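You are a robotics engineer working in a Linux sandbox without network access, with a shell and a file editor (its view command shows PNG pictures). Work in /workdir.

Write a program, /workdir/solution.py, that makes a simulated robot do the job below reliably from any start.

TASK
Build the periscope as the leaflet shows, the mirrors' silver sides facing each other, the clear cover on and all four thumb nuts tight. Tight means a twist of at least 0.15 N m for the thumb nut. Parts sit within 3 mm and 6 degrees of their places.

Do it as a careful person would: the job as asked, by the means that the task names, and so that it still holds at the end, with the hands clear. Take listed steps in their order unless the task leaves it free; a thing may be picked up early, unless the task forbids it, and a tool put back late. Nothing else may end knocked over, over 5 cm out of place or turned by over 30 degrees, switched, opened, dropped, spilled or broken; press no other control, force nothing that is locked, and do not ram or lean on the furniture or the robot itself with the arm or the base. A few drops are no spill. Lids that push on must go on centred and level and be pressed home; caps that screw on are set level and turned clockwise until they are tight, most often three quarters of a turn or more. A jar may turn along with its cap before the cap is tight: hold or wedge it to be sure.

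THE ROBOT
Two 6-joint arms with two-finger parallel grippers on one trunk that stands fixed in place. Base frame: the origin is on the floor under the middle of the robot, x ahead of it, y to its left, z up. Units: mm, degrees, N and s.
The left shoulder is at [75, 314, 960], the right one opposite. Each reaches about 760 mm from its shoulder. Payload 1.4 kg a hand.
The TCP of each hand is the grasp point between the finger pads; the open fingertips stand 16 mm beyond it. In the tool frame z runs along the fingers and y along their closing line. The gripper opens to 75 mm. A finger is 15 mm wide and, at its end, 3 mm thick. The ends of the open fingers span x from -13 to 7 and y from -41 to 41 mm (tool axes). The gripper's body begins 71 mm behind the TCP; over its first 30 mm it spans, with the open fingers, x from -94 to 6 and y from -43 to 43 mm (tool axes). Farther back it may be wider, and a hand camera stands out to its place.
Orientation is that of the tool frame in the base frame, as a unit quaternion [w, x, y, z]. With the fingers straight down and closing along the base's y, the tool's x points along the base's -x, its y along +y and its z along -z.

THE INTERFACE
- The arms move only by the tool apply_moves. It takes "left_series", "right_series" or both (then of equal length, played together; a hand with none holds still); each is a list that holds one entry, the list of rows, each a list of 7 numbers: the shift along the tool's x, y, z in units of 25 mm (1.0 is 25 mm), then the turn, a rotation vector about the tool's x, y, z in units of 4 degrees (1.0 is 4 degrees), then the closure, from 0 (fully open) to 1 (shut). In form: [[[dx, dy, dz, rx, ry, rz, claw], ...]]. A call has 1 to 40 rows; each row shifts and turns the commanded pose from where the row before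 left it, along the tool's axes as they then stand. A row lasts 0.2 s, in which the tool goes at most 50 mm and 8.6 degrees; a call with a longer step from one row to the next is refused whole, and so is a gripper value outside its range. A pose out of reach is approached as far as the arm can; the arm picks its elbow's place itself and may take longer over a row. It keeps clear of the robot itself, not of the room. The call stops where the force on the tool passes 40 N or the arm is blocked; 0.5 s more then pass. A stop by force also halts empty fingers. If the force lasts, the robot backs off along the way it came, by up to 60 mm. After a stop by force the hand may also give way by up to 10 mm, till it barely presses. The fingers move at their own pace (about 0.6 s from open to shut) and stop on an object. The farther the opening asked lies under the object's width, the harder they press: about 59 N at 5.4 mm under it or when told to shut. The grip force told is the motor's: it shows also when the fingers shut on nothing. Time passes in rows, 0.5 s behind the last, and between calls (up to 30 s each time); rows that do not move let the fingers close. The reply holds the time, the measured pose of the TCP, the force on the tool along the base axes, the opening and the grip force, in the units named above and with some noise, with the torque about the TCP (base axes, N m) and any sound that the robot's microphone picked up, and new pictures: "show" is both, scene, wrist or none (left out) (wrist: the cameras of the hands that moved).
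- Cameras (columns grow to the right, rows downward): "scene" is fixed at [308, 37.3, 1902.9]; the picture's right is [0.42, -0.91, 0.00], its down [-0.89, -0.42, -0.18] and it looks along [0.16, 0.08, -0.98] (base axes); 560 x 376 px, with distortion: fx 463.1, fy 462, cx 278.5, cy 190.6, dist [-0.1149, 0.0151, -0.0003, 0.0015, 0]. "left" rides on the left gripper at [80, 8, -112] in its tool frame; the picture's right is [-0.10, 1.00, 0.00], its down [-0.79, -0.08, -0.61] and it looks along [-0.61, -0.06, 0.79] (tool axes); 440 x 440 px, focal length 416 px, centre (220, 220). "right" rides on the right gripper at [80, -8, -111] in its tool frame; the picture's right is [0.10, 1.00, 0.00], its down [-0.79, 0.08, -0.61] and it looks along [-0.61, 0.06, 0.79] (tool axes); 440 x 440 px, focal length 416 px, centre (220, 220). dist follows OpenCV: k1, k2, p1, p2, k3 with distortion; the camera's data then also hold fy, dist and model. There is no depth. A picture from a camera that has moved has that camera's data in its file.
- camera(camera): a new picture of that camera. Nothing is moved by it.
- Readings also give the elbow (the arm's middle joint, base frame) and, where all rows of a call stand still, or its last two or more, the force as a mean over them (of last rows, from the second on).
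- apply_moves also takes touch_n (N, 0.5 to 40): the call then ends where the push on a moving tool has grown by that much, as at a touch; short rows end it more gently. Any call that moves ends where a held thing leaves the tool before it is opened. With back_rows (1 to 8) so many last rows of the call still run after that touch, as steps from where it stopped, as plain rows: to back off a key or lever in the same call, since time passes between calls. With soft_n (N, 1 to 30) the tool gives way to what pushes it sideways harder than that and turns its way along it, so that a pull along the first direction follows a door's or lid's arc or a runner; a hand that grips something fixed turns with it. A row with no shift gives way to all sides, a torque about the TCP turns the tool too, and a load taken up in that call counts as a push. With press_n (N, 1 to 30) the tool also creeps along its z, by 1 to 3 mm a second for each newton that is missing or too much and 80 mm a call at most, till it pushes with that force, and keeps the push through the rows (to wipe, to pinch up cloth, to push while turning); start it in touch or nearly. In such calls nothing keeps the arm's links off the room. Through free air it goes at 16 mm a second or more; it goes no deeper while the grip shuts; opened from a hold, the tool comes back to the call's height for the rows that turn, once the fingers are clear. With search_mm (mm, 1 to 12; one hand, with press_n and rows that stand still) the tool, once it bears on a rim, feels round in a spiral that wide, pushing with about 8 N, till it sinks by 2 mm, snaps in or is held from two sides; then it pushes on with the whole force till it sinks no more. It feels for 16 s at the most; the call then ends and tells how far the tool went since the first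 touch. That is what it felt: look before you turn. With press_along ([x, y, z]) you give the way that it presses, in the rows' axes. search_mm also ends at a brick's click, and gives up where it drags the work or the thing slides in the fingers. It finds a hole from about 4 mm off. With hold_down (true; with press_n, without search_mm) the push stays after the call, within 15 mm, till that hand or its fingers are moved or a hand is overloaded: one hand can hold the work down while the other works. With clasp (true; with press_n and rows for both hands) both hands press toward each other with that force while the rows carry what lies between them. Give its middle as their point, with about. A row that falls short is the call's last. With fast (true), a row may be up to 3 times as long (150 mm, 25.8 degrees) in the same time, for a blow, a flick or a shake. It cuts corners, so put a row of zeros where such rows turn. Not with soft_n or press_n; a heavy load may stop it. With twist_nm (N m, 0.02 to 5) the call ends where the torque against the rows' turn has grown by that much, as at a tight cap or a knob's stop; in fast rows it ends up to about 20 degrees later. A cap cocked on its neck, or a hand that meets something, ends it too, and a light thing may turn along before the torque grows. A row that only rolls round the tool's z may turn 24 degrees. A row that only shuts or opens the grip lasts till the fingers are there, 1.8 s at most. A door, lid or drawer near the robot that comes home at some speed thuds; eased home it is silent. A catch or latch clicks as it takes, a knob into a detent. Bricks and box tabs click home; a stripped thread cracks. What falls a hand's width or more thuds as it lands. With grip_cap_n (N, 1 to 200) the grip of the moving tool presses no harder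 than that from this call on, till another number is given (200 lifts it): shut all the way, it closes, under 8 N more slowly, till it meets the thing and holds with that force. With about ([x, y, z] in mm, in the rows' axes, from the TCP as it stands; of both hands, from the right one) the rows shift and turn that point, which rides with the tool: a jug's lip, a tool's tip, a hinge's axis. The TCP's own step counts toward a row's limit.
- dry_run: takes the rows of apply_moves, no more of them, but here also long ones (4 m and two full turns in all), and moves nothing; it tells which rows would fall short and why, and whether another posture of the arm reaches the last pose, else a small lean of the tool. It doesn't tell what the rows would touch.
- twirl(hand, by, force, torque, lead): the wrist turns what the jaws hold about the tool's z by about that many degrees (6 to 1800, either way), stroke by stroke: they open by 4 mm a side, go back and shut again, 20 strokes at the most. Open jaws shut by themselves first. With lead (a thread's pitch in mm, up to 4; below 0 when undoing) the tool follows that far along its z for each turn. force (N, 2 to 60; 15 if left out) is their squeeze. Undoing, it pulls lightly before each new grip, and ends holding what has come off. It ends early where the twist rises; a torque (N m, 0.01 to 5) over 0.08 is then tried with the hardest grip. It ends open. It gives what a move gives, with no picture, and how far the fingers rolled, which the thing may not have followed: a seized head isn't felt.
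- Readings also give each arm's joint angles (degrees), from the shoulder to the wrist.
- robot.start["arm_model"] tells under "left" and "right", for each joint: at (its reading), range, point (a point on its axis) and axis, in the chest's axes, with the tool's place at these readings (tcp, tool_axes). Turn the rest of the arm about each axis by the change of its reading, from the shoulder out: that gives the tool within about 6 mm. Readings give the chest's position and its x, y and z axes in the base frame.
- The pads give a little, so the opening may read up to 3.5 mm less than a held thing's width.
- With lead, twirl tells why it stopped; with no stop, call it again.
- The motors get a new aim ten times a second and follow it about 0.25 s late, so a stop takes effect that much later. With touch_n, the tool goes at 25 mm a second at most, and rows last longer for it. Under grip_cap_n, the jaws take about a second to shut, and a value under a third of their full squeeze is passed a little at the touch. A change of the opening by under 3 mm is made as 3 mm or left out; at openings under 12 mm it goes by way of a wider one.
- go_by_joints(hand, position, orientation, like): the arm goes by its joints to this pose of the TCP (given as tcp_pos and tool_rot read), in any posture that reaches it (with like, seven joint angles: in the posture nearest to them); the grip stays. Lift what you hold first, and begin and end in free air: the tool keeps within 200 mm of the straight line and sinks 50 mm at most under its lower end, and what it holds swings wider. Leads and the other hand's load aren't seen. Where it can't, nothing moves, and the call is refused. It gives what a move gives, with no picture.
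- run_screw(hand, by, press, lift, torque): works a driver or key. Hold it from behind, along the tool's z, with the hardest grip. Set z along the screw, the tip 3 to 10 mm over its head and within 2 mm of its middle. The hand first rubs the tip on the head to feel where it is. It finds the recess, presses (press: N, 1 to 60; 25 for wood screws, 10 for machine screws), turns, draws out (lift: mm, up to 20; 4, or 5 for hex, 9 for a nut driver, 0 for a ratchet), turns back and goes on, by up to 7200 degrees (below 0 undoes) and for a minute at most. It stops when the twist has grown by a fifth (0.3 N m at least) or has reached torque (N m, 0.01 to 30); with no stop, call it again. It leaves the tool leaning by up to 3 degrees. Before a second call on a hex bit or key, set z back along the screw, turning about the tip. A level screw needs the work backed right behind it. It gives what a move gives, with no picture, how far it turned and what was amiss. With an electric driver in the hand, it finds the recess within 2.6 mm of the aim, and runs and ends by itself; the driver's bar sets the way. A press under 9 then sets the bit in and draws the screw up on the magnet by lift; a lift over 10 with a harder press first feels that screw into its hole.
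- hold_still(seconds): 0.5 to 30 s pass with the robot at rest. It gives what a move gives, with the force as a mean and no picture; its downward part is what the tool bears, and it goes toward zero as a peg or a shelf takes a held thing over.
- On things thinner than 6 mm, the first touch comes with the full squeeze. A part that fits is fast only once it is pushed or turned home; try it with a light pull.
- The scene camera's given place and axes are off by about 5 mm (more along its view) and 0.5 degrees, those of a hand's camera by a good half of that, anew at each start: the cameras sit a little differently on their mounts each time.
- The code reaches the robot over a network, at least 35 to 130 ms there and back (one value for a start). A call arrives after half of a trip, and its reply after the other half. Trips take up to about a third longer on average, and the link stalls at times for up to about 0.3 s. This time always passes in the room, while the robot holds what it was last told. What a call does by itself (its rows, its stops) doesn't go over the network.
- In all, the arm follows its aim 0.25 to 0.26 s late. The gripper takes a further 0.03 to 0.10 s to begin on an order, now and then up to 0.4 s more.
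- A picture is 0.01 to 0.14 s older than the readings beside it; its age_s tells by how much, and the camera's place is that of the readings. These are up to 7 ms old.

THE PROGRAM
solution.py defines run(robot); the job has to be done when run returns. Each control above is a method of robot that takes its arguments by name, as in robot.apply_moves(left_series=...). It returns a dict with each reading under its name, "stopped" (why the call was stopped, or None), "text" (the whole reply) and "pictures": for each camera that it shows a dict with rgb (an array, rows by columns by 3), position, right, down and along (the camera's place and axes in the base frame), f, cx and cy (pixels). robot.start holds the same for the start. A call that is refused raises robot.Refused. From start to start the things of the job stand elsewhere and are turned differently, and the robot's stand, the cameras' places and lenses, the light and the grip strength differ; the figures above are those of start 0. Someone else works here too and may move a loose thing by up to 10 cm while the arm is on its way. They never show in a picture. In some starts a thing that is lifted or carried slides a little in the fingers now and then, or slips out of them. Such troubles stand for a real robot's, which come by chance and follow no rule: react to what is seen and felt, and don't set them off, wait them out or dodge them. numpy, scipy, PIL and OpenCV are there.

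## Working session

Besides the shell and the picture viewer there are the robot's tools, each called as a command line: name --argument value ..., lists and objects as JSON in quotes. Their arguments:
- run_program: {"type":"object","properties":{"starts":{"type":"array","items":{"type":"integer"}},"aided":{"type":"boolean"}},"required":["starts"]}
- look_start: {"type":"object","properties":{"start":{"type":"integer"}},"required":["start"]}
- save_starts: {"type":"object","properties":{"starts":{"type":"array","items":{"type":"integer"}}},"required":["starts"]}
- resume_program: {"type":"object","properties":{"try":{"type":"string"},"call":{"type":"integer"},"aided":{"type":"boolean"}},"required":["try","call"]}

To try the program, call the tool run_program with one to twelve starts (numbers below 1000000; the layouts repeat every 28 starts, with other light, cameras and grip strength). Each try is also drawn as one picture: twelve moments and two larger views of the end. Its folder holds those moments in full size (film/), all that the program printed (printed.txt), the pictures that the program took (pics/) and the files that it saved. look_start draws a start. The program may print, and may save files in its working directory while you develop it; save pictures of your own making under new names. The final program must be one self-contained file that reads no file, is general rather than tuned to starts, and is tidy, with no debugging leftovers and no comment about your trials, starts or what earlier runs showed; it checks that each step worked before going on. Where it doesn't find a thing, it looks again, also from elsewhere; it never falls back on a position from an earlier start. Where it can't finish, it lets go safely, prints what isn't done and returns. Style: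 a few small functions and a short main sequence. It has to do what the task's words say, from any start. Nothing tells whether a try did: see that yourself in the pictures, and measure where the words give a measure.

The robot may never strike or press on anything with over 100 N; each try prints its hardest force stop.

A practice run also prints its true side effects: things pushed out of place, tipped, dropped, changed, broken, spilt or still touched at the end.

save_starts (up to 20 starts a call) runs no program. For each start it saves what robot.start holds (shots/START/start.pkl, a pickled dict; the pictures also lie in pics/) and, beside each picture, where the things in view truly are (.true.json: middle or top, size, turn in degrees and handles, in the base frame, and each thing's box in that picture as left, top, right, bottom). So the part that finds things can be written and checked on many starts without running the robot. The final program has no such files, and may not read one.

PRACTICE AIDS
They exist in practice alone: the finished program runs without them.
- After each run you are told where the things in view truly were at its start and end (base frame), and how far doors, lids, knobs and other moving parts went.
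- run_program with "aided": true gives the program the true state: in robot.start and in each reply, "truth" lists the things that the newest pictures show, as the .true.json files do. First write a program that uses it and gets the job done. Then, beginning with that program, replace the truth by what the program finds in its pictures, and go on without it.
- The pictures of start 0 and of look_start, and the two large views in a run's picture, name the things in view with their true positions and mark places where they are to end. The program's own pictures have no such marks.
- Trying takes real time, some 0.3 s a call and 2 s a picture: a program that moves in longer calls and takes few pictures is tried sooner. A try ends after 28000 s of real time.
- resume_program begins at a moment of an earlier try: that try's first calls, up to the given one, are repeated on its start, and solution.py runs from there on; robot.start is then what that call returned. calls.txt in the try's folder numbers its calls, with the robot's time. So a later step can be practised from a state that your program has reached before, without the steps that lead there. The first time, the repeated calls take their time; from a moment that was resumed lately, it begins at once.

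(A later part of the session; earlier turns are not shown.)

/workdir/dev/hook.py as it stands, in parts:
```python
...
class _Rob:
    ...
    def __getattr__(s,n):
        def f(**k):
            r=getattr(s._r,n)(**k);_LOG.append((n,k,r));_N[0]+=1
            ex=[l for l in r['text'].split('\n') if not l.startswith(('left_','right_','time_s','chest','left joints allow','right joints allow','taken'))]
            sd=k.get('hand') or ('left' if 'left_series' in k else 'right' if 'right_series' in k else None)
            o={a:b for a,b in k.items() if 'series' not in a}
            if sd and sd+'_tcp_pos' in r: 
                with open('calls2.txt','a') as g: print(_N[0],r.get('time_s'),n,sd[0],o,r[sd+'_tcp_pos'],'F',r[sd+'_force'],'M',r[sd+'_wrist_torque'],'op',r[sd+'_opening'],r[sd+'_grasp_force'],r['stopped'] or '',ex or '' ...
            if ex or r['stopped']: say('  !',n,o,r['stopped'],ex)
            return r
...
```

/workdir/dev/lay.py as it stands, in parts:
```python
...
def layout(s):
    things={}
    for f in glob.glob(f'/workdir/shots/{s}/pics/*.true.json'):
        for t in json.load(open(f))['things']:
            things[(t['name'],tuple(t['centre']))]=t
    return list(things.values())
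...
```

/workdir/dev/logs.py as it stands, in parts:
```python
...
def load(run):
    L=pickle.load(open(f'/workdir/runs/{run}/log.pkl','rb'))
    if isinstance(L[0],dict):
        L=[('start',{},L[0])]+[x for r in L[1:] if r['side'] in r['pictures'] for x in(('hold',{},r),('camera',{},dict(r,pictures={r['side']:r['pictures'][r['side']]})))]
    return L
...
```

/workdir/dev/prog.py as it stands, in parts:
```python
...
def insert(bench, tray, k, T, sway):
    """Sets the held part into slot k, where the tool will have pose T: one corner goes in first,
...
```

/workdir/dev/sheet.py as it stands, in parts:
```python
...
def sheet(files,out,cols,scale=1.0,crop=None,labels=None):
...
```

```bash
cd /workdir; cat dev/e3.py; sed -n 150,175p runs/013_start0/calls2.txt | cut -c1-260
```

```text
def main(robot):
    b=Bench(robot);R=b.right;ok=False
    for x,y,az in [(330,-130,20),(330,-260,55),(420,-160,60)]:
        R.travel(shift(x,y,990)@facing(az));v=R.look()
        if not ok: R.balance*=v.balance();ok=b.find_mount(v);v=R.look()
        b.measure(v,b.board)
    p=np.array([418,-346,763.]);V=[]
    for az in (50,-20):
        R.travel(R.aimed(p,190,facing(az)));V.append(R.look())
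    sp=dark_spots(V[0]);q=min((V[0].ground(s,765) for s in sp),key=lambda q:norm(q-p))
    N=find_nut(V,q);say('nut',N[:3,3],N[:3,2])
    G=pose(N[:3,3]+UP*(TIP-4))@facing(-20)
    R.claw=1-45/75;R.move(raised(G,25));R.settle(raised(G,25));v=R.look()
    N,sh=locate([v],nut_edges,pose(N[:3,3]),[3,3,1,.5,.5,.01]);say('nut',N[:3,3],sh)
    G=pose(N[:3,3]+UP*(TIP-4))@facing(-20)
    R.move(G,step=10);R.settle(G);say('err',gap(G,R.pose));H=inv(R.pose)@N
    R.grip(0);say('grip',R.opening,gap(G,R.pose))
    R.move(raised(G,110));v=R.look()
    N2,sh=locate([v],nut_edges,R.pose@H,[2,2,1,3,3,.01],(6,));H2=inv(R.pose)@N2;say('in hand',H[:3,3],H2[:3,3],H2[:3,2],sh)
    cv2.imwrite('inhand.jpg',overlay(*_LAST[:3],s=2))
    stud=min(STUDS,key=lambda s:norm(apply(b.board.pose,[*s,0])-R.root))
    def at(z,az=20): return pose(apply(b.board.seen,[*stud,STUD_TOP+11.5+z])+UP*(TIP-4))@facing(az)
    R.travel(at(30));b.measure(R.look(),b.board,(H,np.array([14,14,13.])))
    R.move(at(4));R.settle(at(4));b.measure(R.look(),b.board,(H,np.array([14,14,13.])));R.settle(at(3))
    rep=lambda t:say(t,gap(at(0),R.pose),R.force,R.reply['right_wrist_torque'],R.opening)
    rep('over')
    R.play(R.line(R.command,raised(R.command,-9),3),still=2);rep('down')
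    R.grip(38)
    def over(az): return pose(apply(b.board.seen,[*stud,80.5]))@facing(az)
    azs=[a for a in range(-180,180,5) if R.room(over(a))>3];say('azs',azs[0],azs[-1],len(azs))
    mid=(azs[0]+azs[-1])/2;hi,lo=mid+70,mid-70
    for k in range(24):
        R.move(*[over(a) for a in np.linspace(bearing(-R.pose[:3,0]),hi,22)[1:]]);
        if k%3==0:
            v=R.look();b.loosen(b.board,2);b.measure(v,b.board,anywhere=False)
            N,sh=locate([v],nut_edges,b.board.seen@shift(*stud,70),[.3,.3,4,1,1,.01]);say('nut',(inv(b.board.seen)@N)[:3,3],sh)
            R.settle(over(hi),.6,2)
        e0=gap(over(hi),R.pose)
        R.grip(0,25);e1=gap(over(hi),R.pose)
        r=R.move(*[over(a) for a in np.linspace(hi,lo,22)[1:]],twist_nm=.25)
        say('stroke',k,e0[:3],e1[:3],gap(over(lo),R.pose),R.opening,R.reply['right_wrist_torque'],R.force)
        R.grip(36)
        if r['stopped']: break
    R.grip(45);R.move(raised(R.pose,40));R.look()
run=guarded(main)
242 338.7 apply_moves l {} [488.3, 438.8, 916.7] F [-6.3, -3.5, -0.5] M [0.04, 0.01, 0.0] op 75.0 0.0  
245 341.7 apply_moves l {} [487.1, 438.1, 843.3] F [0.3, -0.1, 0.9] M [-0.01, 0.0, -0.05] op 75.0 0.0  
248 344.4 apply_moves l {} [488.2, 437.6, 827.3] F [-1.5, -0.6, 1.0] M [0.01, 0.03, 0.02] op 24.1 0.0  
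249 345.2 apply_moves l {} [488.3, 437.4, 814.6] F [-1.2, 0.9, 1.3] M [-0.01, -0.01, 0.0] op 24.1 0.1  
250 345.9 apply_moves l {} [487.2, 438.2, 811.1] F [-4.1, -1.7, 0.2] M [0.01, 0.0, 0.0] op 24.1 0.0  
251 346.9 apply_moves l {} [487.7, 438.6, 799.8] F [-3.0, -1.5, 0.1] M [0.03, 0.04, -0.01] op 24.1 0.1  
252 348.1 apply_moves l {'grip_cap_n': 200} [487.6, 438.6, 799.8] F [-0.2, -0.6, 0.2] M [-0.01, 0.06, -0.01] op 7.2 58.5  
253 349.3 apply_moves l {} [484.6, 436.6, 799.4] F [6.0, 2.4, 3.5] M [-0.07, 0.02, 0.54] op 7.2 59.5  
254 350.4 apply_moves l {'grip_cap_n': 200} [475.3, 435.2, 798.7] F [1.7, 2.1, -0.7] M [0.0, -0.01, 0.03] op 24.1 0.3  
255 352.0 apply_moves l {} [467.3, 434.7, 913.6] F [-3.4, -2.0, -1.0] M [0.02, -0.01, 0.02] op 24.1 0.0  
256 354.8 apply_moves l {} [417.9, 377.7, 949.9] F [0.8, 1.1, -0.5] M [-0.02, -0.03, 0.02] op 75.0 0.1  
257 355.6 apply_moves l {} [422.2, 378.0, 951.1] F [2.3, 0.4, 1.1] M [-0.01, 0.03, 0.01] op 75.0 0.0  
260 360.9 apply_moves l {} [488.6, 437.3, 916.3] F [0.2, -0.6, 0.4] M [0.03, 0.05, -0.06] op 75.0 0.1  
263 363.9 apply_moves l {} [487.9, 439.1, 843.0] F [0.7, 0.1, 1.7] M [-0.03, 0.03, -0.05] op 75.0 0.1  
266 366.6 apply_moves l {} [487.3, 438.5, 826.4] F [1.0, 0.5, 0.9] M [-0.02, 0.04, 0.03] op 23.7 0.1  
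267 367.4 apply_moves l {} [487.3, 438.4, 814.5] F [0.0, 0.3, 1.5] M [-0.04, 0.03, -0.02] op 23.7 0.0  
268 368.3 apply_moves l {} [486.6, 438.5, 809.3] F [6.0, 3.7, -1.0] M [-0.05, 0.03, -0.02] op 23.7 0.1  
269 369.1 apply_moves l {} [487.6, 439.1, 811.2] F [5.1, 3.4, -1.9] M [0.02, 0.02, -0.07] op 23.7 0.1  
270 370.1 apply_moves l {} [487.6, 439.2, 803.2] F [-2.0, -1.5, 2.3] M [-0.02, 0.04, 0.01] op 23.7 0.1  
271 370.9 apply_moves l {} [488.0, 438.5, 800.0] F [0.3, 0.3, 1.5] M [-0.01, 0.01, -0.01] op 23.7 0.1  
272 372.0 apply_moves l {} [487.8, 439.6, 799.0] F [3.1, 0.7, -0.6] M [-0.03, 0.03, -0.03] op 23.7 0.1  
273 372.8 apply_moves l {} [487.1, 439.0, 798.7] F [2.3, 1.3, -0.4] M [-0.01, 0.02, 0.01] op 23.7 0.0  
274 374.0 apply_moves l {'grip_cap_n': 200} [487.2, 438.9, 798.7] F [-0.6, -1.0, 0.0] M [0.01, -0.01, 0.02] op 7.2 58.4  
275 375.2 apply_moves l {} [484.6, 436.7, 799.1] F [6.7, 1.4, 0.2] M [0.04, 0.03, 0.52] op 7.2 59.0  
276 376.4 apply_moves l {'grip_cap_n': 200} [475.1, 434.2, 799.5] F [4.3, 1.3, -0.3] M [0.0, -0.04, 0.02] op 24.1 0.4  
277 378.2 apply_moves l {} [467.6, 432.1, 916.5] F [-2.9, -2.1, -2.0] M [0.01, -0.04, 0.06] op 24.1 0.1  
```

```bash
cd /workdir && sed -i "s/'right joints allow','taken'))/'right joints allow','taken','stops so far'))/" dev/hook.py && ls runs/013_start0 | head -30; grep -v 'stops so far' runs/013_start0/dbg.txt | cut -c1-200 | sed -n 1,70p
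```

```text
calls.txt
calls2.txt
dbg.txt
film
film.png
log.pkl
o0007_rack.jpg
o0010_rack.jpg
o0013_rack.jpg
o0016_board.jpg
o0019_board.jpg
o0022_board.jpg
o0029_board.jpg
o0032_board.jpg
o0036_board.jpg
o0049_cover's board.jpg
o0052_loc.jpg
o0056_board.jpg
o0059_board.jpg
o0073_board.jpg
o0076_rack.jpg
o0079_rack.jpg
o0091_board.jpg
o0094_board.jpg
o0097_board.jpg
o0111_board.jpg
o0111_loc.jpg
o0114_rack.jpg
o0117_rack.jpg
o0128_board.jpg
[7] measure l rack True [220, 291] [548.8  388.5   -0.16] d [548.8  388.5   -0.16] local [-0.1   0.02 -0.17  0.01  0.02  0.  ]
[10] measure l rack True [352, 396] [550.47 389.05   0.01] d [1.68 0.55 0.17] local [ 0.29  0.57  0.1   0.15  0.04 -0.03]
[13] measure l rack True [328, 382] [550.98 388.83  -0.11] d [ 0.51 -0.22 -0.12] local [-0.24 -0.6   0.16 -0.12  0.06 -0.08]
[16] measure l board True [60, 500] [557.76 153.84  16.79] d [557.76 153.84  16.79] local [ 0.56 -0.22  1.   -0.05 -0.14 -0.  ]
[19] measure l board True [516, 581] [561.52 157.31  17.48] d [3.75 3.47 0.69] local [ 0.15  0.17  0.8  -0.02  0.02  0.04]
[22] measure l board True [416, 471] [561.91 157.13  17.42] d [ 0.39 -0.18 -0.06] local [ 0.07 -0.63  1.39 -0.32  0.09  0.12]
[29] measure r board True [517, 580] [562.06 157.12  17.46] d [ 0.15 -0.01  0.04] local [-0.1  -0.23 -0.09 -0.07  0.06  0.01]
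[32] measure r board True [457, 536] [562.78 159.05  17.89] d [0.71 1.94 0.43] local [-0.75  0.92 -0.27  0.03  0.06  0.13]
[36] measure r board True [75, 490] [535.51 219.57  -7.13] d [-27.26  60.51 -25.02] local [-0.24 -0.17  1.26 -0.14  0.2  -0.  ]
[49] measure r cover's board True [129, 210] [ 522.92 -157.46  -89.11] d [-0.    0.07  0.  ] local [ 0.01 -0.1  -0.06 -0.03 -0.    0.  ]
[49] measure r cover's board False [67, 197] [ 522.92 -157.46  -89.11] d [0. 0. 0.] local 
[49] measure r cover's board False [107, 196] [ 522.92 -157.46  -89.11] d [0. 0. 0.] local 
[49] measure r cover's board False [50, 56] [ 522.92 -157.46  -89.11] d [0. 0. 0.] local 
[52] SURVEY [535.52 219.56  -7.12] [551.81 392.68   0.66] [ 522.92 -157.46  -89.11] [ 557.18 -153.19  748.84] {np.int64(6): np.False_, np.int64(7): np.False_} [ 0.49 -0.95 -0.74 -1.34  0.33 -0.42] [ 0
[52] route board 9 [535.52 219.56  -7.12] [455.52 139.56  40.88]
[56] measure l board True [334, 358] [536.16 215.99  -7.5 ] d [ 0.64 -3.57 -0.39] local [ 0.   -1.85  0.02 -0.18  0.02  0.05]
[59] measure l board True [222, 227] [536.37 214.81  -7.62] d [ 0.21 -1.17 -0.12] local [ 0.2  -1.67  0.11 -0.09  0.02 -0.04]
[67] grasp l [-0.3   0.21  0.03 -0.01  0.19  0.07] 16.2
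[73] measure l board True [478, 529] [460.6  138.41  38.8 ] d [-1.38  2.13 -0.17] local [ 0.24 -0.74  1.34 -0.24 -0.08  0.  ]
[76] measure l rack True [112, 143] [551.98 393.46   0.51] d [0.31 0.38 0.04] local [-0.    2.03 -0.62  0.29  0.08 -0.22]
[79] measure l rack True [111, 149] [552.07 393.68   0.49] d [ 0.08  0.21 -0.02] local [-0.14  1.39 -0.75  0.19  0.09 -0.31]
[87] grasp l [ 0.5   0.   -0.82 -0.03 -0.03 -0.08] 7.0
[91] measure l board True [113, 137] [460.38 137.46  38.73] d [-0.13 -0.67 -0.18] local [-0.37 -0.68  0.57 -0.11  0.08  0.  ]
[94] measure l board True [116, 140] [460.35 137.36  38.74] d [-0.03 -0.11  0.01] local [-0.38 -0.28  0.17 -0.01  0.14  0.07]
[97] measure l board True [150, 165] [460.39 137.64  38.77] d [0.04 0.29 0.02] local [ 0.14  0.2   0.53 -0.22  0.    0.05]
[106] insert True [ 0.15 -0.21  0.05  0.37 -0.35  0.32] [0.3 0.6 2.8]
[111] measure l board True [146, 172] [460.68 137.23  38.85] d [ 0.29 -0.41  0.08] local [-0.27 -0.31  0.6  -0.12  0.13  0.01]
[111] PART 0 end wall (array([ 0.04,  0.01, -0.94,  0.32,  0.92, -0.1 ]), np.float64(1.0))
[114] measure l rack True [272, 281] [551.98 394.84  -0.25] d [-0.23  0.94 -0.64] local [-0.3   0.79 -0.87  0.2   0.11 -0.06]
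[117] measure l rack True [138, 174] [551.9  395.17  -0.3 ] d [-0.08  0.33 -0.06] local [-0.06  0.65 -0.25  0.18 -0.   -0.06]
[124] grasp l [-0.28  0.22 -0.1  -0.02  0.09  0.07] 7.2
[128] measure l board True [168, 169] [460.92 136.47  39.12] d [ 0.21 -0.71  0.27] local [ 0.26 -0.37  0.4  -0.09 -0.06  0.07]
[131] measure l board True [166, 170] [461.14 136.93  39.14] d [0.22 0.47 0.02] local [ 0.28  0.73  0.81 -0.08 -0.07  0.16]
[134] measure l board True [179, 191] [461.35 137.3   39.11] d [ 0.21  0.37 -0.03] local [ 0.3   0.5   1.4  -0.34 -0.    0.05]
[139] insert True [-0.58 -0.98 -0.13  0.52 -0.4   0.37] [ 1.8 -1.2  7. ]
[144] measure l board True [227, 247] [460.36 137.4   38.81] d [-0.99  0.1  -0.3 ] local [-0.01 -0.61  1.33 -0.26 -0.02 -0.  ]
[144] PART 1 end wall (array([-0.1 , -0.02, -0.28, -0.46, -0.28,  0.16]), np.float64(0.9873417721518988))
[144] route rack 4 [551.87 395.22  -0.31] [521.87 395.22  -6.31]
[147] measure l rack True [181, 192] [552.06 394.63  -0.41] d [ 0.2  -0.59 -0.11] local [-0.17 -0.13 -0.61  0.01  0.07 -0.02]
[150] measure l rack True [137, 158] [552.09 393.57  -0.44] d [ 0.02 -1.06 -0.03] local [ 0.07 -0.9  -0.3  -0.02 -0.06 -0.06]
[156] grasp l [-0.13  0.21  0.15 -0.05  0.34  0.12] 7.2
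[163] measure l rack True [396, 459] [550.91 394.54  -0.56] d [3.96 0.06 1.55] local [-0.02  0.79 -0.54  0.23  0.03  0.01]
[163] route rack 4 [550.91 394.54  -0.56] [520.91 394.54  -6.56]
[166] measure l rack True [192, 206] [550.83 395.29  -0.44] d [-0.08  0.74  0.11] local [-0.26  0.88 -0.61  0.14  0.09  0.07]
[169] measure l rack True [126, 156] [550.85 394.85  -0.46] d [ 0.02 -0.44 -0.02] local [-0.21 -0.44 -0.15  0.04  0.08 -0.02]
[176] grasp l [-0.11  0.    0.01  0.03  0.17  0.11] 7.2
[183] measure l rack True [370, 443] [549.61 393.77  -1.07] d [ 4.73 -2.7   1.52] local [-0.24  0.45 -0.69  0.15  0.1  -0.  ]
[183] route rack 4 [549.61 393.77  -1.07] [519.61 393.77  -1.07]
[186] measure l rack True [184, 211] [549.04 394.97  -0.75] d [-0.57  1.2   0.31] local [-0.59  1.42 -0.21  0.25  0.1   0.19]
[189] measure l rack True [111, 156] [548.84 395.11  -0.7 ] d [-0.2   0.13  0.05] local [-0.35  0.41 -0.22  0.14  0.02  0.06]
[197] grasp l [-0.65 -0.57 -1.28 -0.01  0.27 -0.21] 7.2
[204] measure l rack True [358, 451] [546.69 394.37  -0.25] d [ 4.85 -4.05 -0.24] local [-0.05  0.43 -0.41  0.16  0.04 -0.02]
[204] route rack 4 [546.69 394.37  -0.25] [516.69 394.37  -0.25]
[207] measure l rack True [187, 208] [546.1  395.75   0.  ] d [-0.58  1.38  0.25] local [-0.6   1.57 -0.03  0.27  0.09  0.13]
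[210] measure l rack True [125, 157] [545.79 396.31   0.03] d [-0.31  0.55  0.03] local [-0.92  0.96 -0.29  0.17  0.21  0.  ]
[215] grasp l [-0.15  0.21  1.15 -0.14  0.13  0.1 ] 7.2
[222] measure l rack True [377, 460] [544.49 395.32   0.24] d [ 3.89 -2.95  0.08] local [-0.2   0.31 -0.46  0.11  0.08 -0.01]
[222] route rack 3 [544.49 395.32   0.24] [524.49 385.32  -5.76]
[225] measure l rack True [187, 205] [543.9  396.17   0.44] d [-0.58  0.86  0.2 ] local [-0.66  0.95 -0.23  0.16  0.11  0.1 ]
[228] measure l rack True [129, 158] [543.79 396.5    0.49] d [-0.11  0.32  0.05] local [-0.37  0.5  -0.28  0.06  0.13  0.08]
[234] grasp l [-0.05  0.01 -0.91 -0.12  0.1  -0.1 ] 7.2
[241] measure l rack True [349, 458] [544.2  395.05   0.4 ] d [4.27 2.31 1.89] local [-0.36  0.49 -0.81  0.12  0.13  0.02]
[241] route rack 3 [544.2  395.05   0.4 ] [524.2  385.05  -5.6 ]
[244] measure l rack True [156, 202] [543.51 395.9    0.61] d [-0.69  0.85  0.21] local [-0.46  0.94 -0.03  0.17  0.02  0.1 ]
[247] measure l rack True [88, 157] [543.33 395.94   0.65] d [-0.18  0.03  0.04] local [-0.17  0.22 -0.29  0.1  -0.06  0.05]
[252] grasp l [-0.    0.02 -0.09 -0.19  0.11  0.27] 7.2
[259] measure l rack True [352, 458] [544.05 394.93   0.41] d [4.59 2.72 2.06] local [-0.41  0.26 -0.86  0.05  0.14  0.02]
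[259] FAILED the rack could not be brought into reach
[259] route rack 3 [544.05 394.93   0.41] [524.05 384.93  -5.59]
[262] measure l rack True [153, 203] [543.51 395.88   0.63] d [-0.54  0.95  0.22] local [-0.06  1.09  0.13  0.2  -0.07  0.13]
```

```bash
cd /workdir && grep -v 'stops so far' runs/013_start7/dbg.txt | cut -c1-200 | grep -v '^\[[0-9]*\] measure' | head -40; ls runs/013_start7 | tail -22 | tr '\n' ' '; cat dev/sheet.py
```

```text
[53] SURVEY [500.46  13.13 -83.39] [444.65 292.88   0.31] [ 423.54 -276.93    6.94] [ 420.21 -241.14  751.7 ] {np.int64(6): np.False_, np.int64(7): np.False_} [ 0.29  0.25 -1.8   1.79 -1.05  0.26] [ 0
[53] route board 9 [500.46  13.13 -83.39] [ 420.46   23.13 -119.39]
[65] grasp l [ 0.11 -0.06 -0.88  0.12  0.23  0.03] 16.3
[86] grasp l [-0.94  0.42 -1.54  0.05  0.17  0.11] 7.1
[104] insert False [-2.45  0.25 -6.55 -0.48 -0.68 -0.4 ] [-3.9  3.4  9.2]
[123] insert True [ 0.38  0.88  0.62 -0.34 -0.27 -0.44] [ 1.2 -1.8  4.9]
[128] PART 0 end wall (array([-0.1 , -0.17, -1.19, -0.16, -1.05,  0.11]), np.float64(1.0))
[141] grasp l [-0.34  0.12 -1.1  -0.01 -0.16  0.08] 7.1
[160] insert True [ 0.08 -1.09 -0.58  0.2  -0.1  -0.07] [-3.7  2.1  4.3]
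[165] PART 1 end wall (array([ 0.05, -0.11, -0.11,  0.  , -0.07,  0.25]), np.float64(0.9230769230769231))
[176] grasp l [-0.54 -0.12 -0.46  0.12  0.07  0.23] 7.1
[196] insert True [ 0.49 -0.29 -0.48  0.04  0.32 -0.08] [ 3.1 -3.   5.3]
[201] PART 2 long wall (array([-0.01,  0.34, -0.92,  0.93, -0.91,  0.06]), np.float64(0.9883720930232558))
[217] grasp l [-0.8  -0.19 -0.43 -0.05  0.14 -0.14] 7.1
[236] insert True [-0.62  0.39 -0.92 -0.09  0.23 -0.06] [0.2 1.2 4.1]
[241] PART 3 long wall (array([-0.03,  0.21, -0.05,  0.44, -0.04,  0.23]), np.float64(1.0))
[253] grasp l [-0.39 -0.36  0.16  0.23 -0.04  0.08] 7.1
[271] insert False [  4.48   0.88 -13.13  -0.27   2.44   0.45] [-3.4  5.4 10.8]
[289] insert False [  4.22   0.8  -12.69  -0.01   2.43   0.38] [-1.6  5.4 10.5]
[307] insert False [  4.85   1.21 -12.28  -0.42   2.98   0.29] [ 4.9  0.4 13.9]
[308] FAILED the pane does not go into its groove
o0201_loc.jpg o0205_rack.jpg o0208_rack.jpg o0221_board.jpg o0224_board.jpg o0227_board.jpg o0241_board.jpg o0241_loc.jpg o0244_rack.jpg o0247_rack.jpg o0257_board.jpg o0260_board.jpg o0263_board.jpg o0275_board.jpg o0278_board.jpg o0281_board.jpg o0293_board.jpg o0296_board.jpg o0299_board.jpg pics printed.txt solution.py import cv2, numpy as np, sys
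def sheet(files,out,cols,scale=1.0,crop=None,labels=None):
    ims=[]
    for i,f in enumerate(files):
        im=cv2.imread(f) if isinstance(f,str) else f
        if crop: im=im[crop[1]:crop[3],crop[0]:crop[2]]
        im=cv2.resize(im,None,fx=scale,fy=scale,interpolation=cv2.INTER_CUBIC if scale>1 else cv2.INTER_AREA)
        if labels: cv2.putText(im,str(labels[i]),(4,16),0,0.55,(0,255,255),2)
        ims.append(im)
    h=max(i.shape[0] for i in ims); w=max(i.shape[1] for i in ims)
    rows=(len(ims)+cols-1)//cols
    S=np.zeros((rows*h,cols*w,3),np.uint8)
    for i,im in enumerate(ims):
        S[i//cols*h:i//cols*h+im.shape[0],i%cols*w:i%cols*w+im.shape[1]]=im
    cv2.imwrite(out,S)
```

```bash
cd /workdir && sed -n '/^25[3-9] /p;/^26[0-9] /p;/^27[0-5] /p' runs/013_start7/calls2.txt | cut -c1-200; grep '^\[2[5-9][0-9]\] measure' runs/013_start7/dbg.txt | cut -c1-170; python - <<'E'
import sys; sys.path.insert(0,'dev')
from sheet import sheet
r='runs/013_start7/'
sheet([r+f for f in ('o0241_loc.jpg','o0247_rack.jpg','o0257_board.jpg','o0260_board.jpg','o0263_board.jpg','o0299_board.jpg')],'v/a.png',3,1.0)
E
```

```text
253 335.3 apply_moves l {'grip_cap_n': 200} [397.1, 338.6, 801.5] F [-3.8, -0.3, 1.0] M [-0.05, -0.07, -0.04] op 7.1 51.0  
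254 336.8 apply_moves l {} [399.7, 338.1, 898.8] F [-0.2, 1.5, -0.7] M [-0.02, -0.08, -0.02] op 7.1 50.5  
255 340.0 apply_moves l {} [428.6, -67.7, 909.2] F [-4.8, 2.5, -1.6] M [-0.01, -0.07, -0.01] op 7.1 51.1  
258 342.3 apply_moves l {} [425.0, -65.9, 872.3] F [5.1, -5.5, -0.3] M [0.03, 0.01, 0.06] op 7.1 51.1  
261 344.6 apply_moves l {} [427.0, -65.3, 828.3] F [-2.9, 1.3, 1.2] M [0.02, 0.05, 0.0] op 7.1 51.2  
264 346.6 apply_moves l {} [425.6, -66.5, 824.3] F [0.5, -0.6, 0.9] M [0.05, 0.02, -0.05] op 7.1 50.9  
265 347.3 apply_moves l {} [425.7, -66.5, 822.6] F [0.0, -0.6, 1.0] M [0.03, -0.02, -0.01] op 7.1 50.7  
266 348.1 apply_moves l {} [425.8, -66.4, 822.6] F [-1.9, 1.9, -0.3] M [0.02, 0.02, 0.01] op 7.1 50.9  
267 348.8 apply_moves l {} [425.6, -66.4, 821.8] F [5.6, -3.3, 1.4] M [0.05, 0.01, 0.01] op 7.1 50.5  
268 349.6 apply_moves l {} [424.8, -67.1, 822.0] F [4.4, -4.1, -0.1] M [0.02, 0.02, -0.03] op 7.1 50.4  
269 350.3 apply_moves l {} [425.0, -66.8, 821.9] F [0.7, -0.4, -0.4] M [0.01, -0.04, 0.05] op 7.1 51.0  
270 351.1 apply_moves l {} [425.9, -67.0, 824.2] F [-0.3, 0.0, -0.4] M [0.02, 0.0, 0.04] op 7.1 51.3  
271 355.8 apply_moves l {} [423.1, -69.6, 819.7] F [-3.4, 5.4, 10.8] M [-0.11, 0.17, -0.08] op 7.1 51.0  
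272 357.6 apply_moves l {} [422.8, -68.4, 900.2] F [-6.2, 5.1, -1.4] M [-0.04, -0.02, 0.0] op 7.1 51.1  
273 358.4 apply_moves l {} [426.4, -68.1, 911.6] F [-5.3, 4.0, -1.9] M [-0.02, -0.06, 0.04] op 7.1 50.7  
[257] measure l board True [208, 243] [ 423.73   27.58 -117.15] d [ 0.43 -0.13  0.05] local [ 0.36 -0.1   0.39 -0.01 -0.02  0.02]
[260] measure l board True [166, 216] [ 423.86   27.82 -117.11] d [0.12 0.24 0.04] local [ 0.11  0.33  0.4  -0.04  0.04  0.05]
[263] measure l board True [111, 144] [ 423.69   28.04 -117.12] d [-0.17  0.22 -0.01] local [-0.54  0.55 -0.65  0.    0.12 -0.04]
[275] measure l board True [220, 264] [ 424.17   28.22 -117.07] d [0.48 0.18 0.05] local [-0.04 -0.14 -0.07 -0.06  0.03 -0.  ]
[278] measure l board True [166, 218] [ 424.01   28.3  -117.04] d [-0.16  0.08  0.03] local [-0.18  0.    0.44 -0.04  0.01  0.03]
[281] measure l board True [117, 155] [ 423.62   28.19 -117.05] d [-0.39 -0.11 -0.01] local [-0.9  -0.22 -0.38 -0.01  0.14 -0.01]
[293] measure l board True [207, 244] [ 424.09   28.33 -117.11] d [ 0.47  0.15 -0.06] local [ 0.01 -0.17 -0.11 -0.07  0.01 -0.01]
[296] measure l board True [165, 215] [ 423.98   28.21 -117.1 ] d [-0.11 -0.12  0.02] local [-0.13 -0.22  0.3  -0.05  0.01  0.02]
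[299] measure l board True [115, 147] [ 423.78   28.25 -117.11] d [-0.2   0.04 -0.01] local [-0.36  0.07 -0.47 -0.    0.   -0.03]
```

View /workdir/v/a.png

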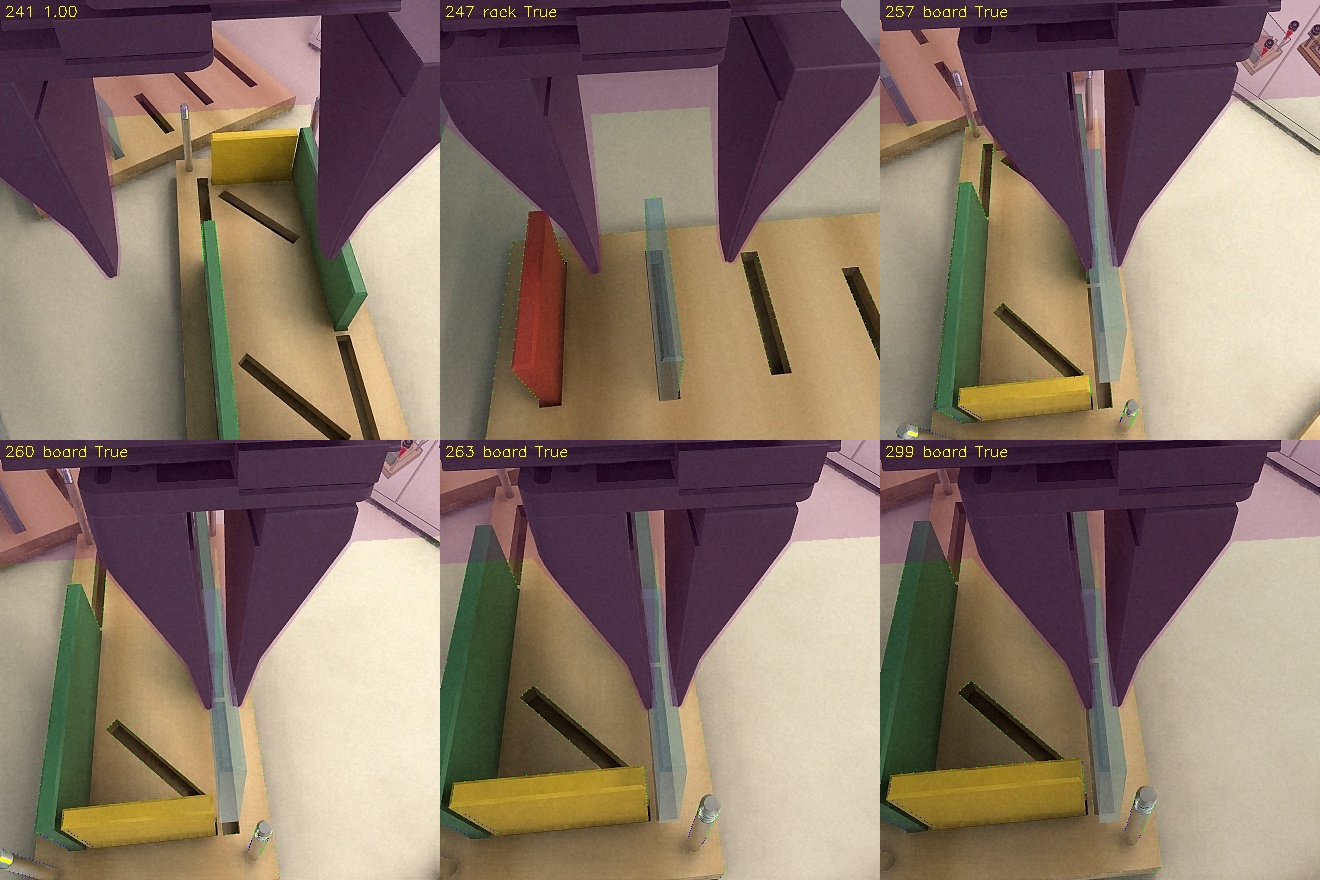

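```bash
cd /workdir && cat dev/replay.py; cat dev/logs.py; python - <<'E'
import pickle,cv2,numpy as np,sys
sys.path.insert(0,'dev')
from sheet import sheet
L=pickle.load(open('runs/013_start7/log.pkl','rb'))
ims=[L[k][2]['pictures']['left']['rgb'][::-1,::-1,::-1][200:420,150:330].copy() for k in (263,281,299)]
sheet(ims,'v/a.png',3,3.0)
E
```

```text
import sys;sys.path.insert(0,'/workdir/dev')
from logs import *
import prog as P, lay, os
from prog import *
np.set_printoptions(precision=2,suppress=True,linewidth=200)
class R: pass
def views(run,upto=18):
    """calibrate on the first pictures, return bench and all views"""
    L=load(run);r=R();r.start=L[0][2];b=Bench(r);V={};ok={}
    for i,side,p,rep in pics(L):
        arm=getattr(b,side);arm.take(rep);v=View(arm,p)
        if not ok.get(side):
            arm.balance=arm.balance*v.balance();ok[side]=b.find_mount(v);v=View(arm,p)
        if i<=upto:
            b.measure(v,b.board)
            if side=='left': b.measure(v,b.rack)
        V[i]=v
        if i==26: print(run,'mat',b.find_mat([w for w in V.values() if w.arm is b.right]),b.mat.place,[t['centre'][:2]+[t['yaw']+90] for t in lay.get(lay.layout(int(run.split('start')[1])),'cover board')])
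    return b,V
def overlay(view,edges,T,txt='',s=1):
    im=np.uint8(np.where(np.isnan(view.clear),view.rgb*.8+[25,0,25],view.rgb))[:,:,::-1]
    im=cv2.resize(im,None,fx=s,fy=s,interpolation=cv2.INTER_CUBIC)
    if edges is not None and len(edges.rows):
        at,n=edges.drawn(view,T);f,g,iv=edges.seek(view.clear,at,n,2)
        for p,q,ok,i in zip(at,f,g,iv):
            if i: cv2.circle(im,tuple(np.round((p+.5)*s-.5).astype(int)),1,(0,255,0) if ok and norm(p-q)<1.3 else (255,0,0),-1)
    im=im[::-1,::-1].copy();cv2.putText(im,txt,(4,16),0,.5,(0,255,255),1);return im
class Still(View):
    camera=None
    def __init__(s,t):
        s.i,s.side,rgb,s.bent,s.opening,s.f,s.centre,s.camera,s.mount,m=t
        s.rgb=rgb.astype(np.float32);s.clear=s.rgb.copy();s.clear[m]=np.nan
def stills():
    D=pickle.load(open('/workdir/dev/d007.pkl','rb'))
    return {s:[Still(t) for t in D[s][0]] for s in D}
import pickle,sys,numpy as np,cv2
sys.path.insert(0,'/workdir/dev')
def load(run):
    L=pickle.load(open(f'/workdir/runs/{run}/log.pkl','rb'))
    if isinstance(L[0],dict):
        L=[('start',{},L[0])]+[x for r in L[1:] if r['side'] in r['pictures'] for x in(('hold',{},r),('camera',{},dict(r,pictures={r['side']:r['pictures'][r['side']]})))]
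    return L
def pics(L): return [(i,s,p,L[i-1][2]) for i,(n,k,r) in enumerate(L) if n=='camera' for s,p in r['pictures'].items()]
def up(p): return np.ascontiguousarray(p['rgb'][::-1,::-1,::-1])
```

View /workdir/v/a.png

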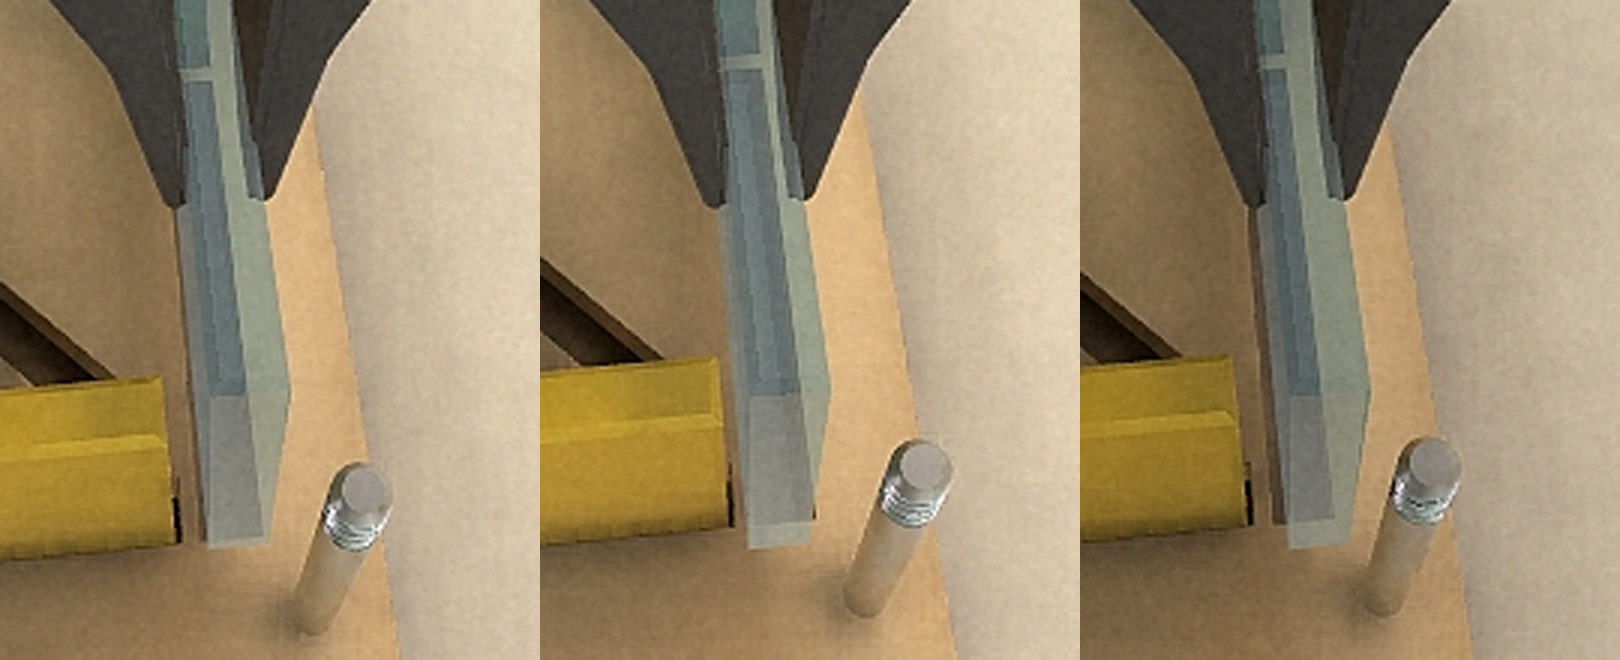

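```bash
cd /workdir && cat dev/lay.py; python - <<'E'
import sys; sys.path.insert(0,'dev')
import lay,json
L=lay.layout(1)
for t in (L if isinstance(L,list) else L.values()): print(json.dumps(t)[:260])
E
sed -n '/^45[6-9] /p;/^46[0-2] /p' runs/013_start0/calls2.txt | cut -c1-220
```

```text
import json,glob,numpy as np
def layout(s):
    things={}
    for f in glob.glob(f'/workdir/shots/{s}/pics/*.true.json'):
        for t in json.load(open(f))['things']:
            things[(t['name'],tuple(t['centre']))]=t
    return list(things.values())
def get(L,n): return [t for t in L if n in t['name']]
if __name__=='__main__':
  for s in range(28):
    L=layout(s)
    g=lambda n:' '.join('(%d,%d|%d%s)'%(*t['centre'][:2],t['yaw'],' t%d'%t['tilt'] if t['tilt'] else '') for t in get(L,n))
    print(s,'R',g('rack'),'B',g('grooved'),'cb',g('cover board'),'C',g('periscope cover'),'N',g('nut'))
{"name": "grooved periscope board", "centre": [552.0, 76.0, 782.0], "size": [262.0, 120.0, 83.0], "yaw": -56.0, "tilt": 0, "foot_top_z": [740.0, 823.0], "box": [0, 230, 37, 286]}
{"name": "long wall", "centre": [603.0, 338.0, 776.0], "size": [137.0, 8.0, 58.0], "yaw": -90.0, "tilt": 0, "foot_top_z": [747.0, 805.0], "box": [124, 304, 227, 348]}
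{"name": "long wall", "centre": [551.0, 338.0, 776.0], "size": [137.0, 8.0, 58.0], "yaw": -90.0, "tilt": 0, "foot_top_z": [747.0, 805.0], "box": [125, 280, 219, 321]}
{"name": "end wall", "centre": [499.0, 390.0, 776.0], "size": [63.0, 8.0, 58.0], "yaw": -90.0, "tilt": 0, "foot_top_z": [747.0, 805.0], "box": [167, 246, 223, 286]}
{"name": "end wall", "centre": [499.0, 286.0, 776.0], "size": [63.0, 8.0, 58.0], "yaw": -90.0, "tilt": 0, "foot_top_z": [747.0, 805.0], "box": [125, 257, 142, 292]}
{"name": "window pane", "centre": [447.0, 390.0, 776.0], "size": [75.0, 8.0, 58.0], "yaw": -90.0, "tilt": 0, "foot_top_z": [747.0, 805.0], "box": [149, 211, 220, 254]}
{"name": "window pane", "centre": [447.0, 286.0, 776.0], "size": [75.0, 8.0, 58.0], "yaw": -90.0, "tilt": 0, "foot_top_z": [747.0, 805.0], "box": [126, 225, 134, 254]}
{"name": "red-backed mirror", "centre": [395.0, 390.0, 776.0], "size": [70.0, 8.0, 58.0], "yaw": -90.0, "tilt": 0, "foot_top_z": [747.0, 805.0], "box": [136, 173, 209, 216]}
{"name": "red-backed mirror", "centre": [395.0, 286.0, 776.0], "size": [70.0, 8.0, 58.0], "yaw": -90.0, "tilt": 0, "foot_top_z": [747.0, 805.0], "box": [40, 191, 93, 230]}
{"name": "periscope cover", "centre": [500.0, -206.0, 768.0], "size": [262.0, 120.0, 32.0], "yaw": 0.0, "tilt": 0, "foot_top_z": [752.0, 784.0]}
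{"name": "thumb nut", "centre": [482.0, -382.0, 749.0], "size": [26.0, 26.0, 18.0], "yaw": -111.0, "tilt": 180, "foot_top_z": [740.0, 758.0]}
{"name": "thumb nut", "centre": [395.0, -380.0, 753.0], "size": [26.0, 26.0, 18.0], "yaw": 0.0, "tilt": 90, "foot_top_z": [737.0, 768.0]}
{"name": "thumb nut", "centre": [531.0, -394.0, 749.0], "size": [26.0, 26.0, 18.0], "yaw": -143.0, "tilt": 180, "foot_top_z": [740.0, 758.0]}
{"name": "thumb nut", "centre": [610.0, -366.0, 753.0], "size": [26.0, 26.0, 18.0], "yaw": 2.0, "tilt": 90, "foot_top_z": [737.0, 768.0]}
{"name": "cover board", "centre": [500.0, -242.0, 746.0], "size": [210.0, 270.0, 12.0], "yaw": -90.0, "tilt": 0, "foot_top_z": [740.0, 752.0]}
{"name": "wall rack", "centre": [499.0, 338.0, 748.0], "size": [210.0, 260.0, 17.0], "yaw": -90.0, "tilt": 0, "foot_top_z": [740.0, 757.0], "box": [31, 147, 255, 330]}
456 594.0 apply_moves l {} [487.8, 445.0, 815.7] F [0.3, 2.5, 18.2] M [0.11, 0.15, -0.01] op 23.7 0.6  
457 594.8 apply_moves l {} [487.5, 444.9, 815.4] F [0.8, 3.0, 22.2] M [0.04, 0.19, 0.0] op 23.7 0.4  
458 595.8 apply_moves l {} [483.7, 443.7, 807.3] F [-0.5, 3.4, 32.9] M [0.21, 0.25, 0.02] op 23.7 1.2  
459 596.6 apply_moves l {} [483.2, 443.9, 806.4] F [-4.9, 1.1, 36.8] M [0.28, 0.23, -0.02] op 23.7 1.4  
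460 597.5 apply_moves l {} [481.8, 442.0, 809.3] F [-0.9, 0.8, 1.0] M [-0.04, 0.0, -0.02] op 23.5 0.1 stopped in row 1 (left hand): the force on the tool passed its limit at 45 N (the readings are from after the stop); t
461 598.3 apply_moves l {} [486.6, 446.9, 799.9] F [2.8, 1.7, 0.2] M [-0.02, 0.03, -0.02] op 23.5 0.0  ['stops so far: 1, the hardest at 45 N']
462 599.5 apply_moves l {'grip_cap_n': 200} [488.0, 447.0, 800.8] F [-3.8, -1.4, 0.6] M [-0.01, -0.01, -0.01] op 7.2 58.6  ['stops so far: 1, the hardest at 45 N']
```

```bash
cd /workdir && cat dev/n3.py; cat dev/t4.py; ls runs | tr '\n' ' '
```

```text
from replay import *
S=stills();tp=fn=fp=0
for s,V in S.items():
    N=[np.array(t['centre'],float) for t in lay.get(lay.layout(s),'nut')]
    for k,v in enumerate(V[3:],3):
        sp=dark_spots(v);G=[v.ground(q,757) for q in sp]
        for j,p in enumerate(N):
            px=v.pixels(inv(v.camera),p+[4,2,0]);o=np.array([[0,0],[30,0],[-30,0],[0,30],[0,-30]])
            vis=not np.isnan(sample(v.clear,px+o)).any() and apply(inv(v.camera),p)[2]>0
            hit=any(norm(g[:2]-p[:2])<24 for g in G)
            if hit: tp+=1
            elif vis: fn+=1;print('miss',s,k,j,p)
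        for g in G:
            if min(norm(g[:2]-p[:2]) for p in N)>=24: fp+=1;print('fp',s,k,g.round(),end='; ')
print(tp,fn,fp)
for s,V in S.items():
    N=lay.get(lay.layout(s),'nut');o=[]
    for k,t in enumerate(N):
        W=V[10+2*k:12+2*k];p=np.array(t['centre'],float)
        G=[W[0].ground(q,p[2]+3) for q in dark_spots(W[0])];g=min(G,key=lambda g:norm(g-p))
        T=find_nut(W,g) if norm(g-p)<25 else None
        o.append((t['tilt'],None if T is None else (int(np.degrees(np.arccos(T[2,2]))),int(bearing(T[:3,2])) if t['tilt']%180 else 0,round(T[2,3]-2.5*T[2,2]-p[2],1))))
    print(s,o)
from replay import *
import time
L=load('010_start7');r=R();r.start=L[0][2]
for s in (0,5,9,10,16,26,27,2,6):
    b=Bench(r);Y=lay.layout(s);g=lambda n:(lambda t:np.r_[t['centre'][:2],t['yaw']].astype(float))(lay.get(Y,n)[0])
    b.board.place[:]=g('grooved');b.rack.place[:]=g('rack')+[0,0,90];b.mat.place[:]=g('cover board')+[0,0,90];b.cover=level(g('periscope cover'),752);b.home=b.rack.place.copy();b.mirror_turned={6:False,7:False}
    t0=time.time();o=''
    try:
        w=route(b,b.board,lambda P:board_suits(b,P,6));P=level(w,757)
        c=max((int((np.minimum.accumulate(a.room(P@T,raised(P@T,20)))>3).sum()),a.side) for a in(b.left,b.right) for T,_,_ in handholds(b.board))
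        o+=f'{w[0]} -> {w[-1]} n {len(w)} {c}';b.board.place[:]=w[-1]
        b.rack.filled[1]=False
        ways=[way for way in part_ways(b,3) if groove_room(b.left,b.board.pose,way[2])>2]
        w=route(b,b.rack,lambda P:near_home(b,P,100)&(np.max([slot_room(b.left,P,T) for _,T,_ in ways],0)>6));o+=f' rack {w[-1]-w[0]}'
    except Failed as e: o+=str(e)
    print(s,o,'%.1f'%(time.time()-t0))
002_start1 004_start0 005_start12 005_start23 005_start7 006_start12 007_start0 007_start1 007_start10 007_start16 007_start18 007_start19 007_start21 007_start25 007_start26 007_start4 007_start8 007_start9 008_start7 009_start7 010_start7 011_start7 012_start7 013_start0 013_start26 013_start7 
```

```bash
cd /workdir && grep -v 'stops so far' runs/013_start0/dbg.txt | grep '^\[4[3-7][0-9]\]' | cut -c1-190;  sed -n '/^45[0-5] /p' runs/013_start0/calls2.txt | cut -c1-220; python - <<'E'
import sys,glob; sys.path.insert(0,'dev')
from sheet import sheet
f=sorted(glob.glob('runs/013_start0/o04[4-7]*.jpg'));print(f)
sheet(f[:6],'v/a.png',3,0.9)
E
```

```text
[431] measure l rack True [144, 207] [541.19 400.18  -3.34] d [-0.64  0.73  0.22] local [-0.33  0.87  0.15  0.17 -0.01  0.12]
[434] measure l rack True [89, 157] [541.09 400.14  -3.32] d [-0.1  -0.04  0.03] local [-0.08  0.09  0.14  0.08 -0.06  0.03]
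[439] grasp l [-0.21 -0.16 -0.33 -0.1   0.26  0.19] 7.2
[446] measure l rack True [352, 455] [541.36 399.96  -3.28] d [ 3.    1.87 -0.11] local [-0.11  0.52 -0.34  0.14  0.05  0.  ]
[446] route rack 3 [541.36 399.96  -3.28] [521.36 389.96  -3.28]
[449] measure l rack True [143, 201] [540.8  400.25  -3.11] d [-0.56  0.29  0.17] local [-0.31  0.4   0.23  0.1  -0.01  0.1 ]
[452] measure l rack True [96, 159] [540.65 400.17  -3.09] d [-0.15 -0.07  0.02] local [-0.18 -0.03 -0.12  0.04 -0.04  0.02]
[462] grasp l [-1.39  0.33 -0.21  0.02 -0.01 -0.18] 7.2
[468] measure l rack True [349, 448] [540.62 398.47  -3.31] d [ 2.17 -0.49 -0.15] local [-0.67  0.01 -1.07  0.01  0.21 -0.  ]
[468] route rack 3 [540.62 398.47  -3.31] [520.62 398.47  -3.31]
[471] measure l rack True [143, 202] [540.03 399.35  -3.04] d [-0.59  0.88  0.27] local [-0.06  0.94  0.18  0.16 -0.07  0.18]
[474] measure l rack True [101, 156] [539.99 399.87  -2.94] d [-0.05  0.52  0.09] local [ 0.17  0.82  0.19  0.12 -0.09  0.14]
450 589.1 apply_moves l {} [490.3, 446.6, 843.7] F [-1.2, -0.3, 1.1] M [0.01, 0.01, 0.0] op 75.0 0.0  
453 591.7 apply_moves l {} [489.9, 446.5, 828.4] F [-0.7, -1.3, 0.8] M [0.02, 0.03, 0.0] op 23.5 0.1  
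454 592.5 apply_moves l {} [489.2, 445.4, 818.1] F [4.8, 2.8, 9.4] M [0.06, 0.12, -0.05] op 23.5 0.1  
455 593.3 apply_moves l {} [488.0, 445.2, 816.7] F [2.0, 2.1, 15.2] M [0.13, 0.14, -0.07] op 23.5 0.1  
['runs/013_start0/o0446_rack.jpg', 'runs/013_start0/o0449_rack.jpg', 'runs/013_start0/o0452_rack.jpg', 'runs/013_start0/o0468_rack.jpg', 'runs/013_start0/o0471_rack.jpg', 'runs/013_start0/o0474_rack.jpg']
```

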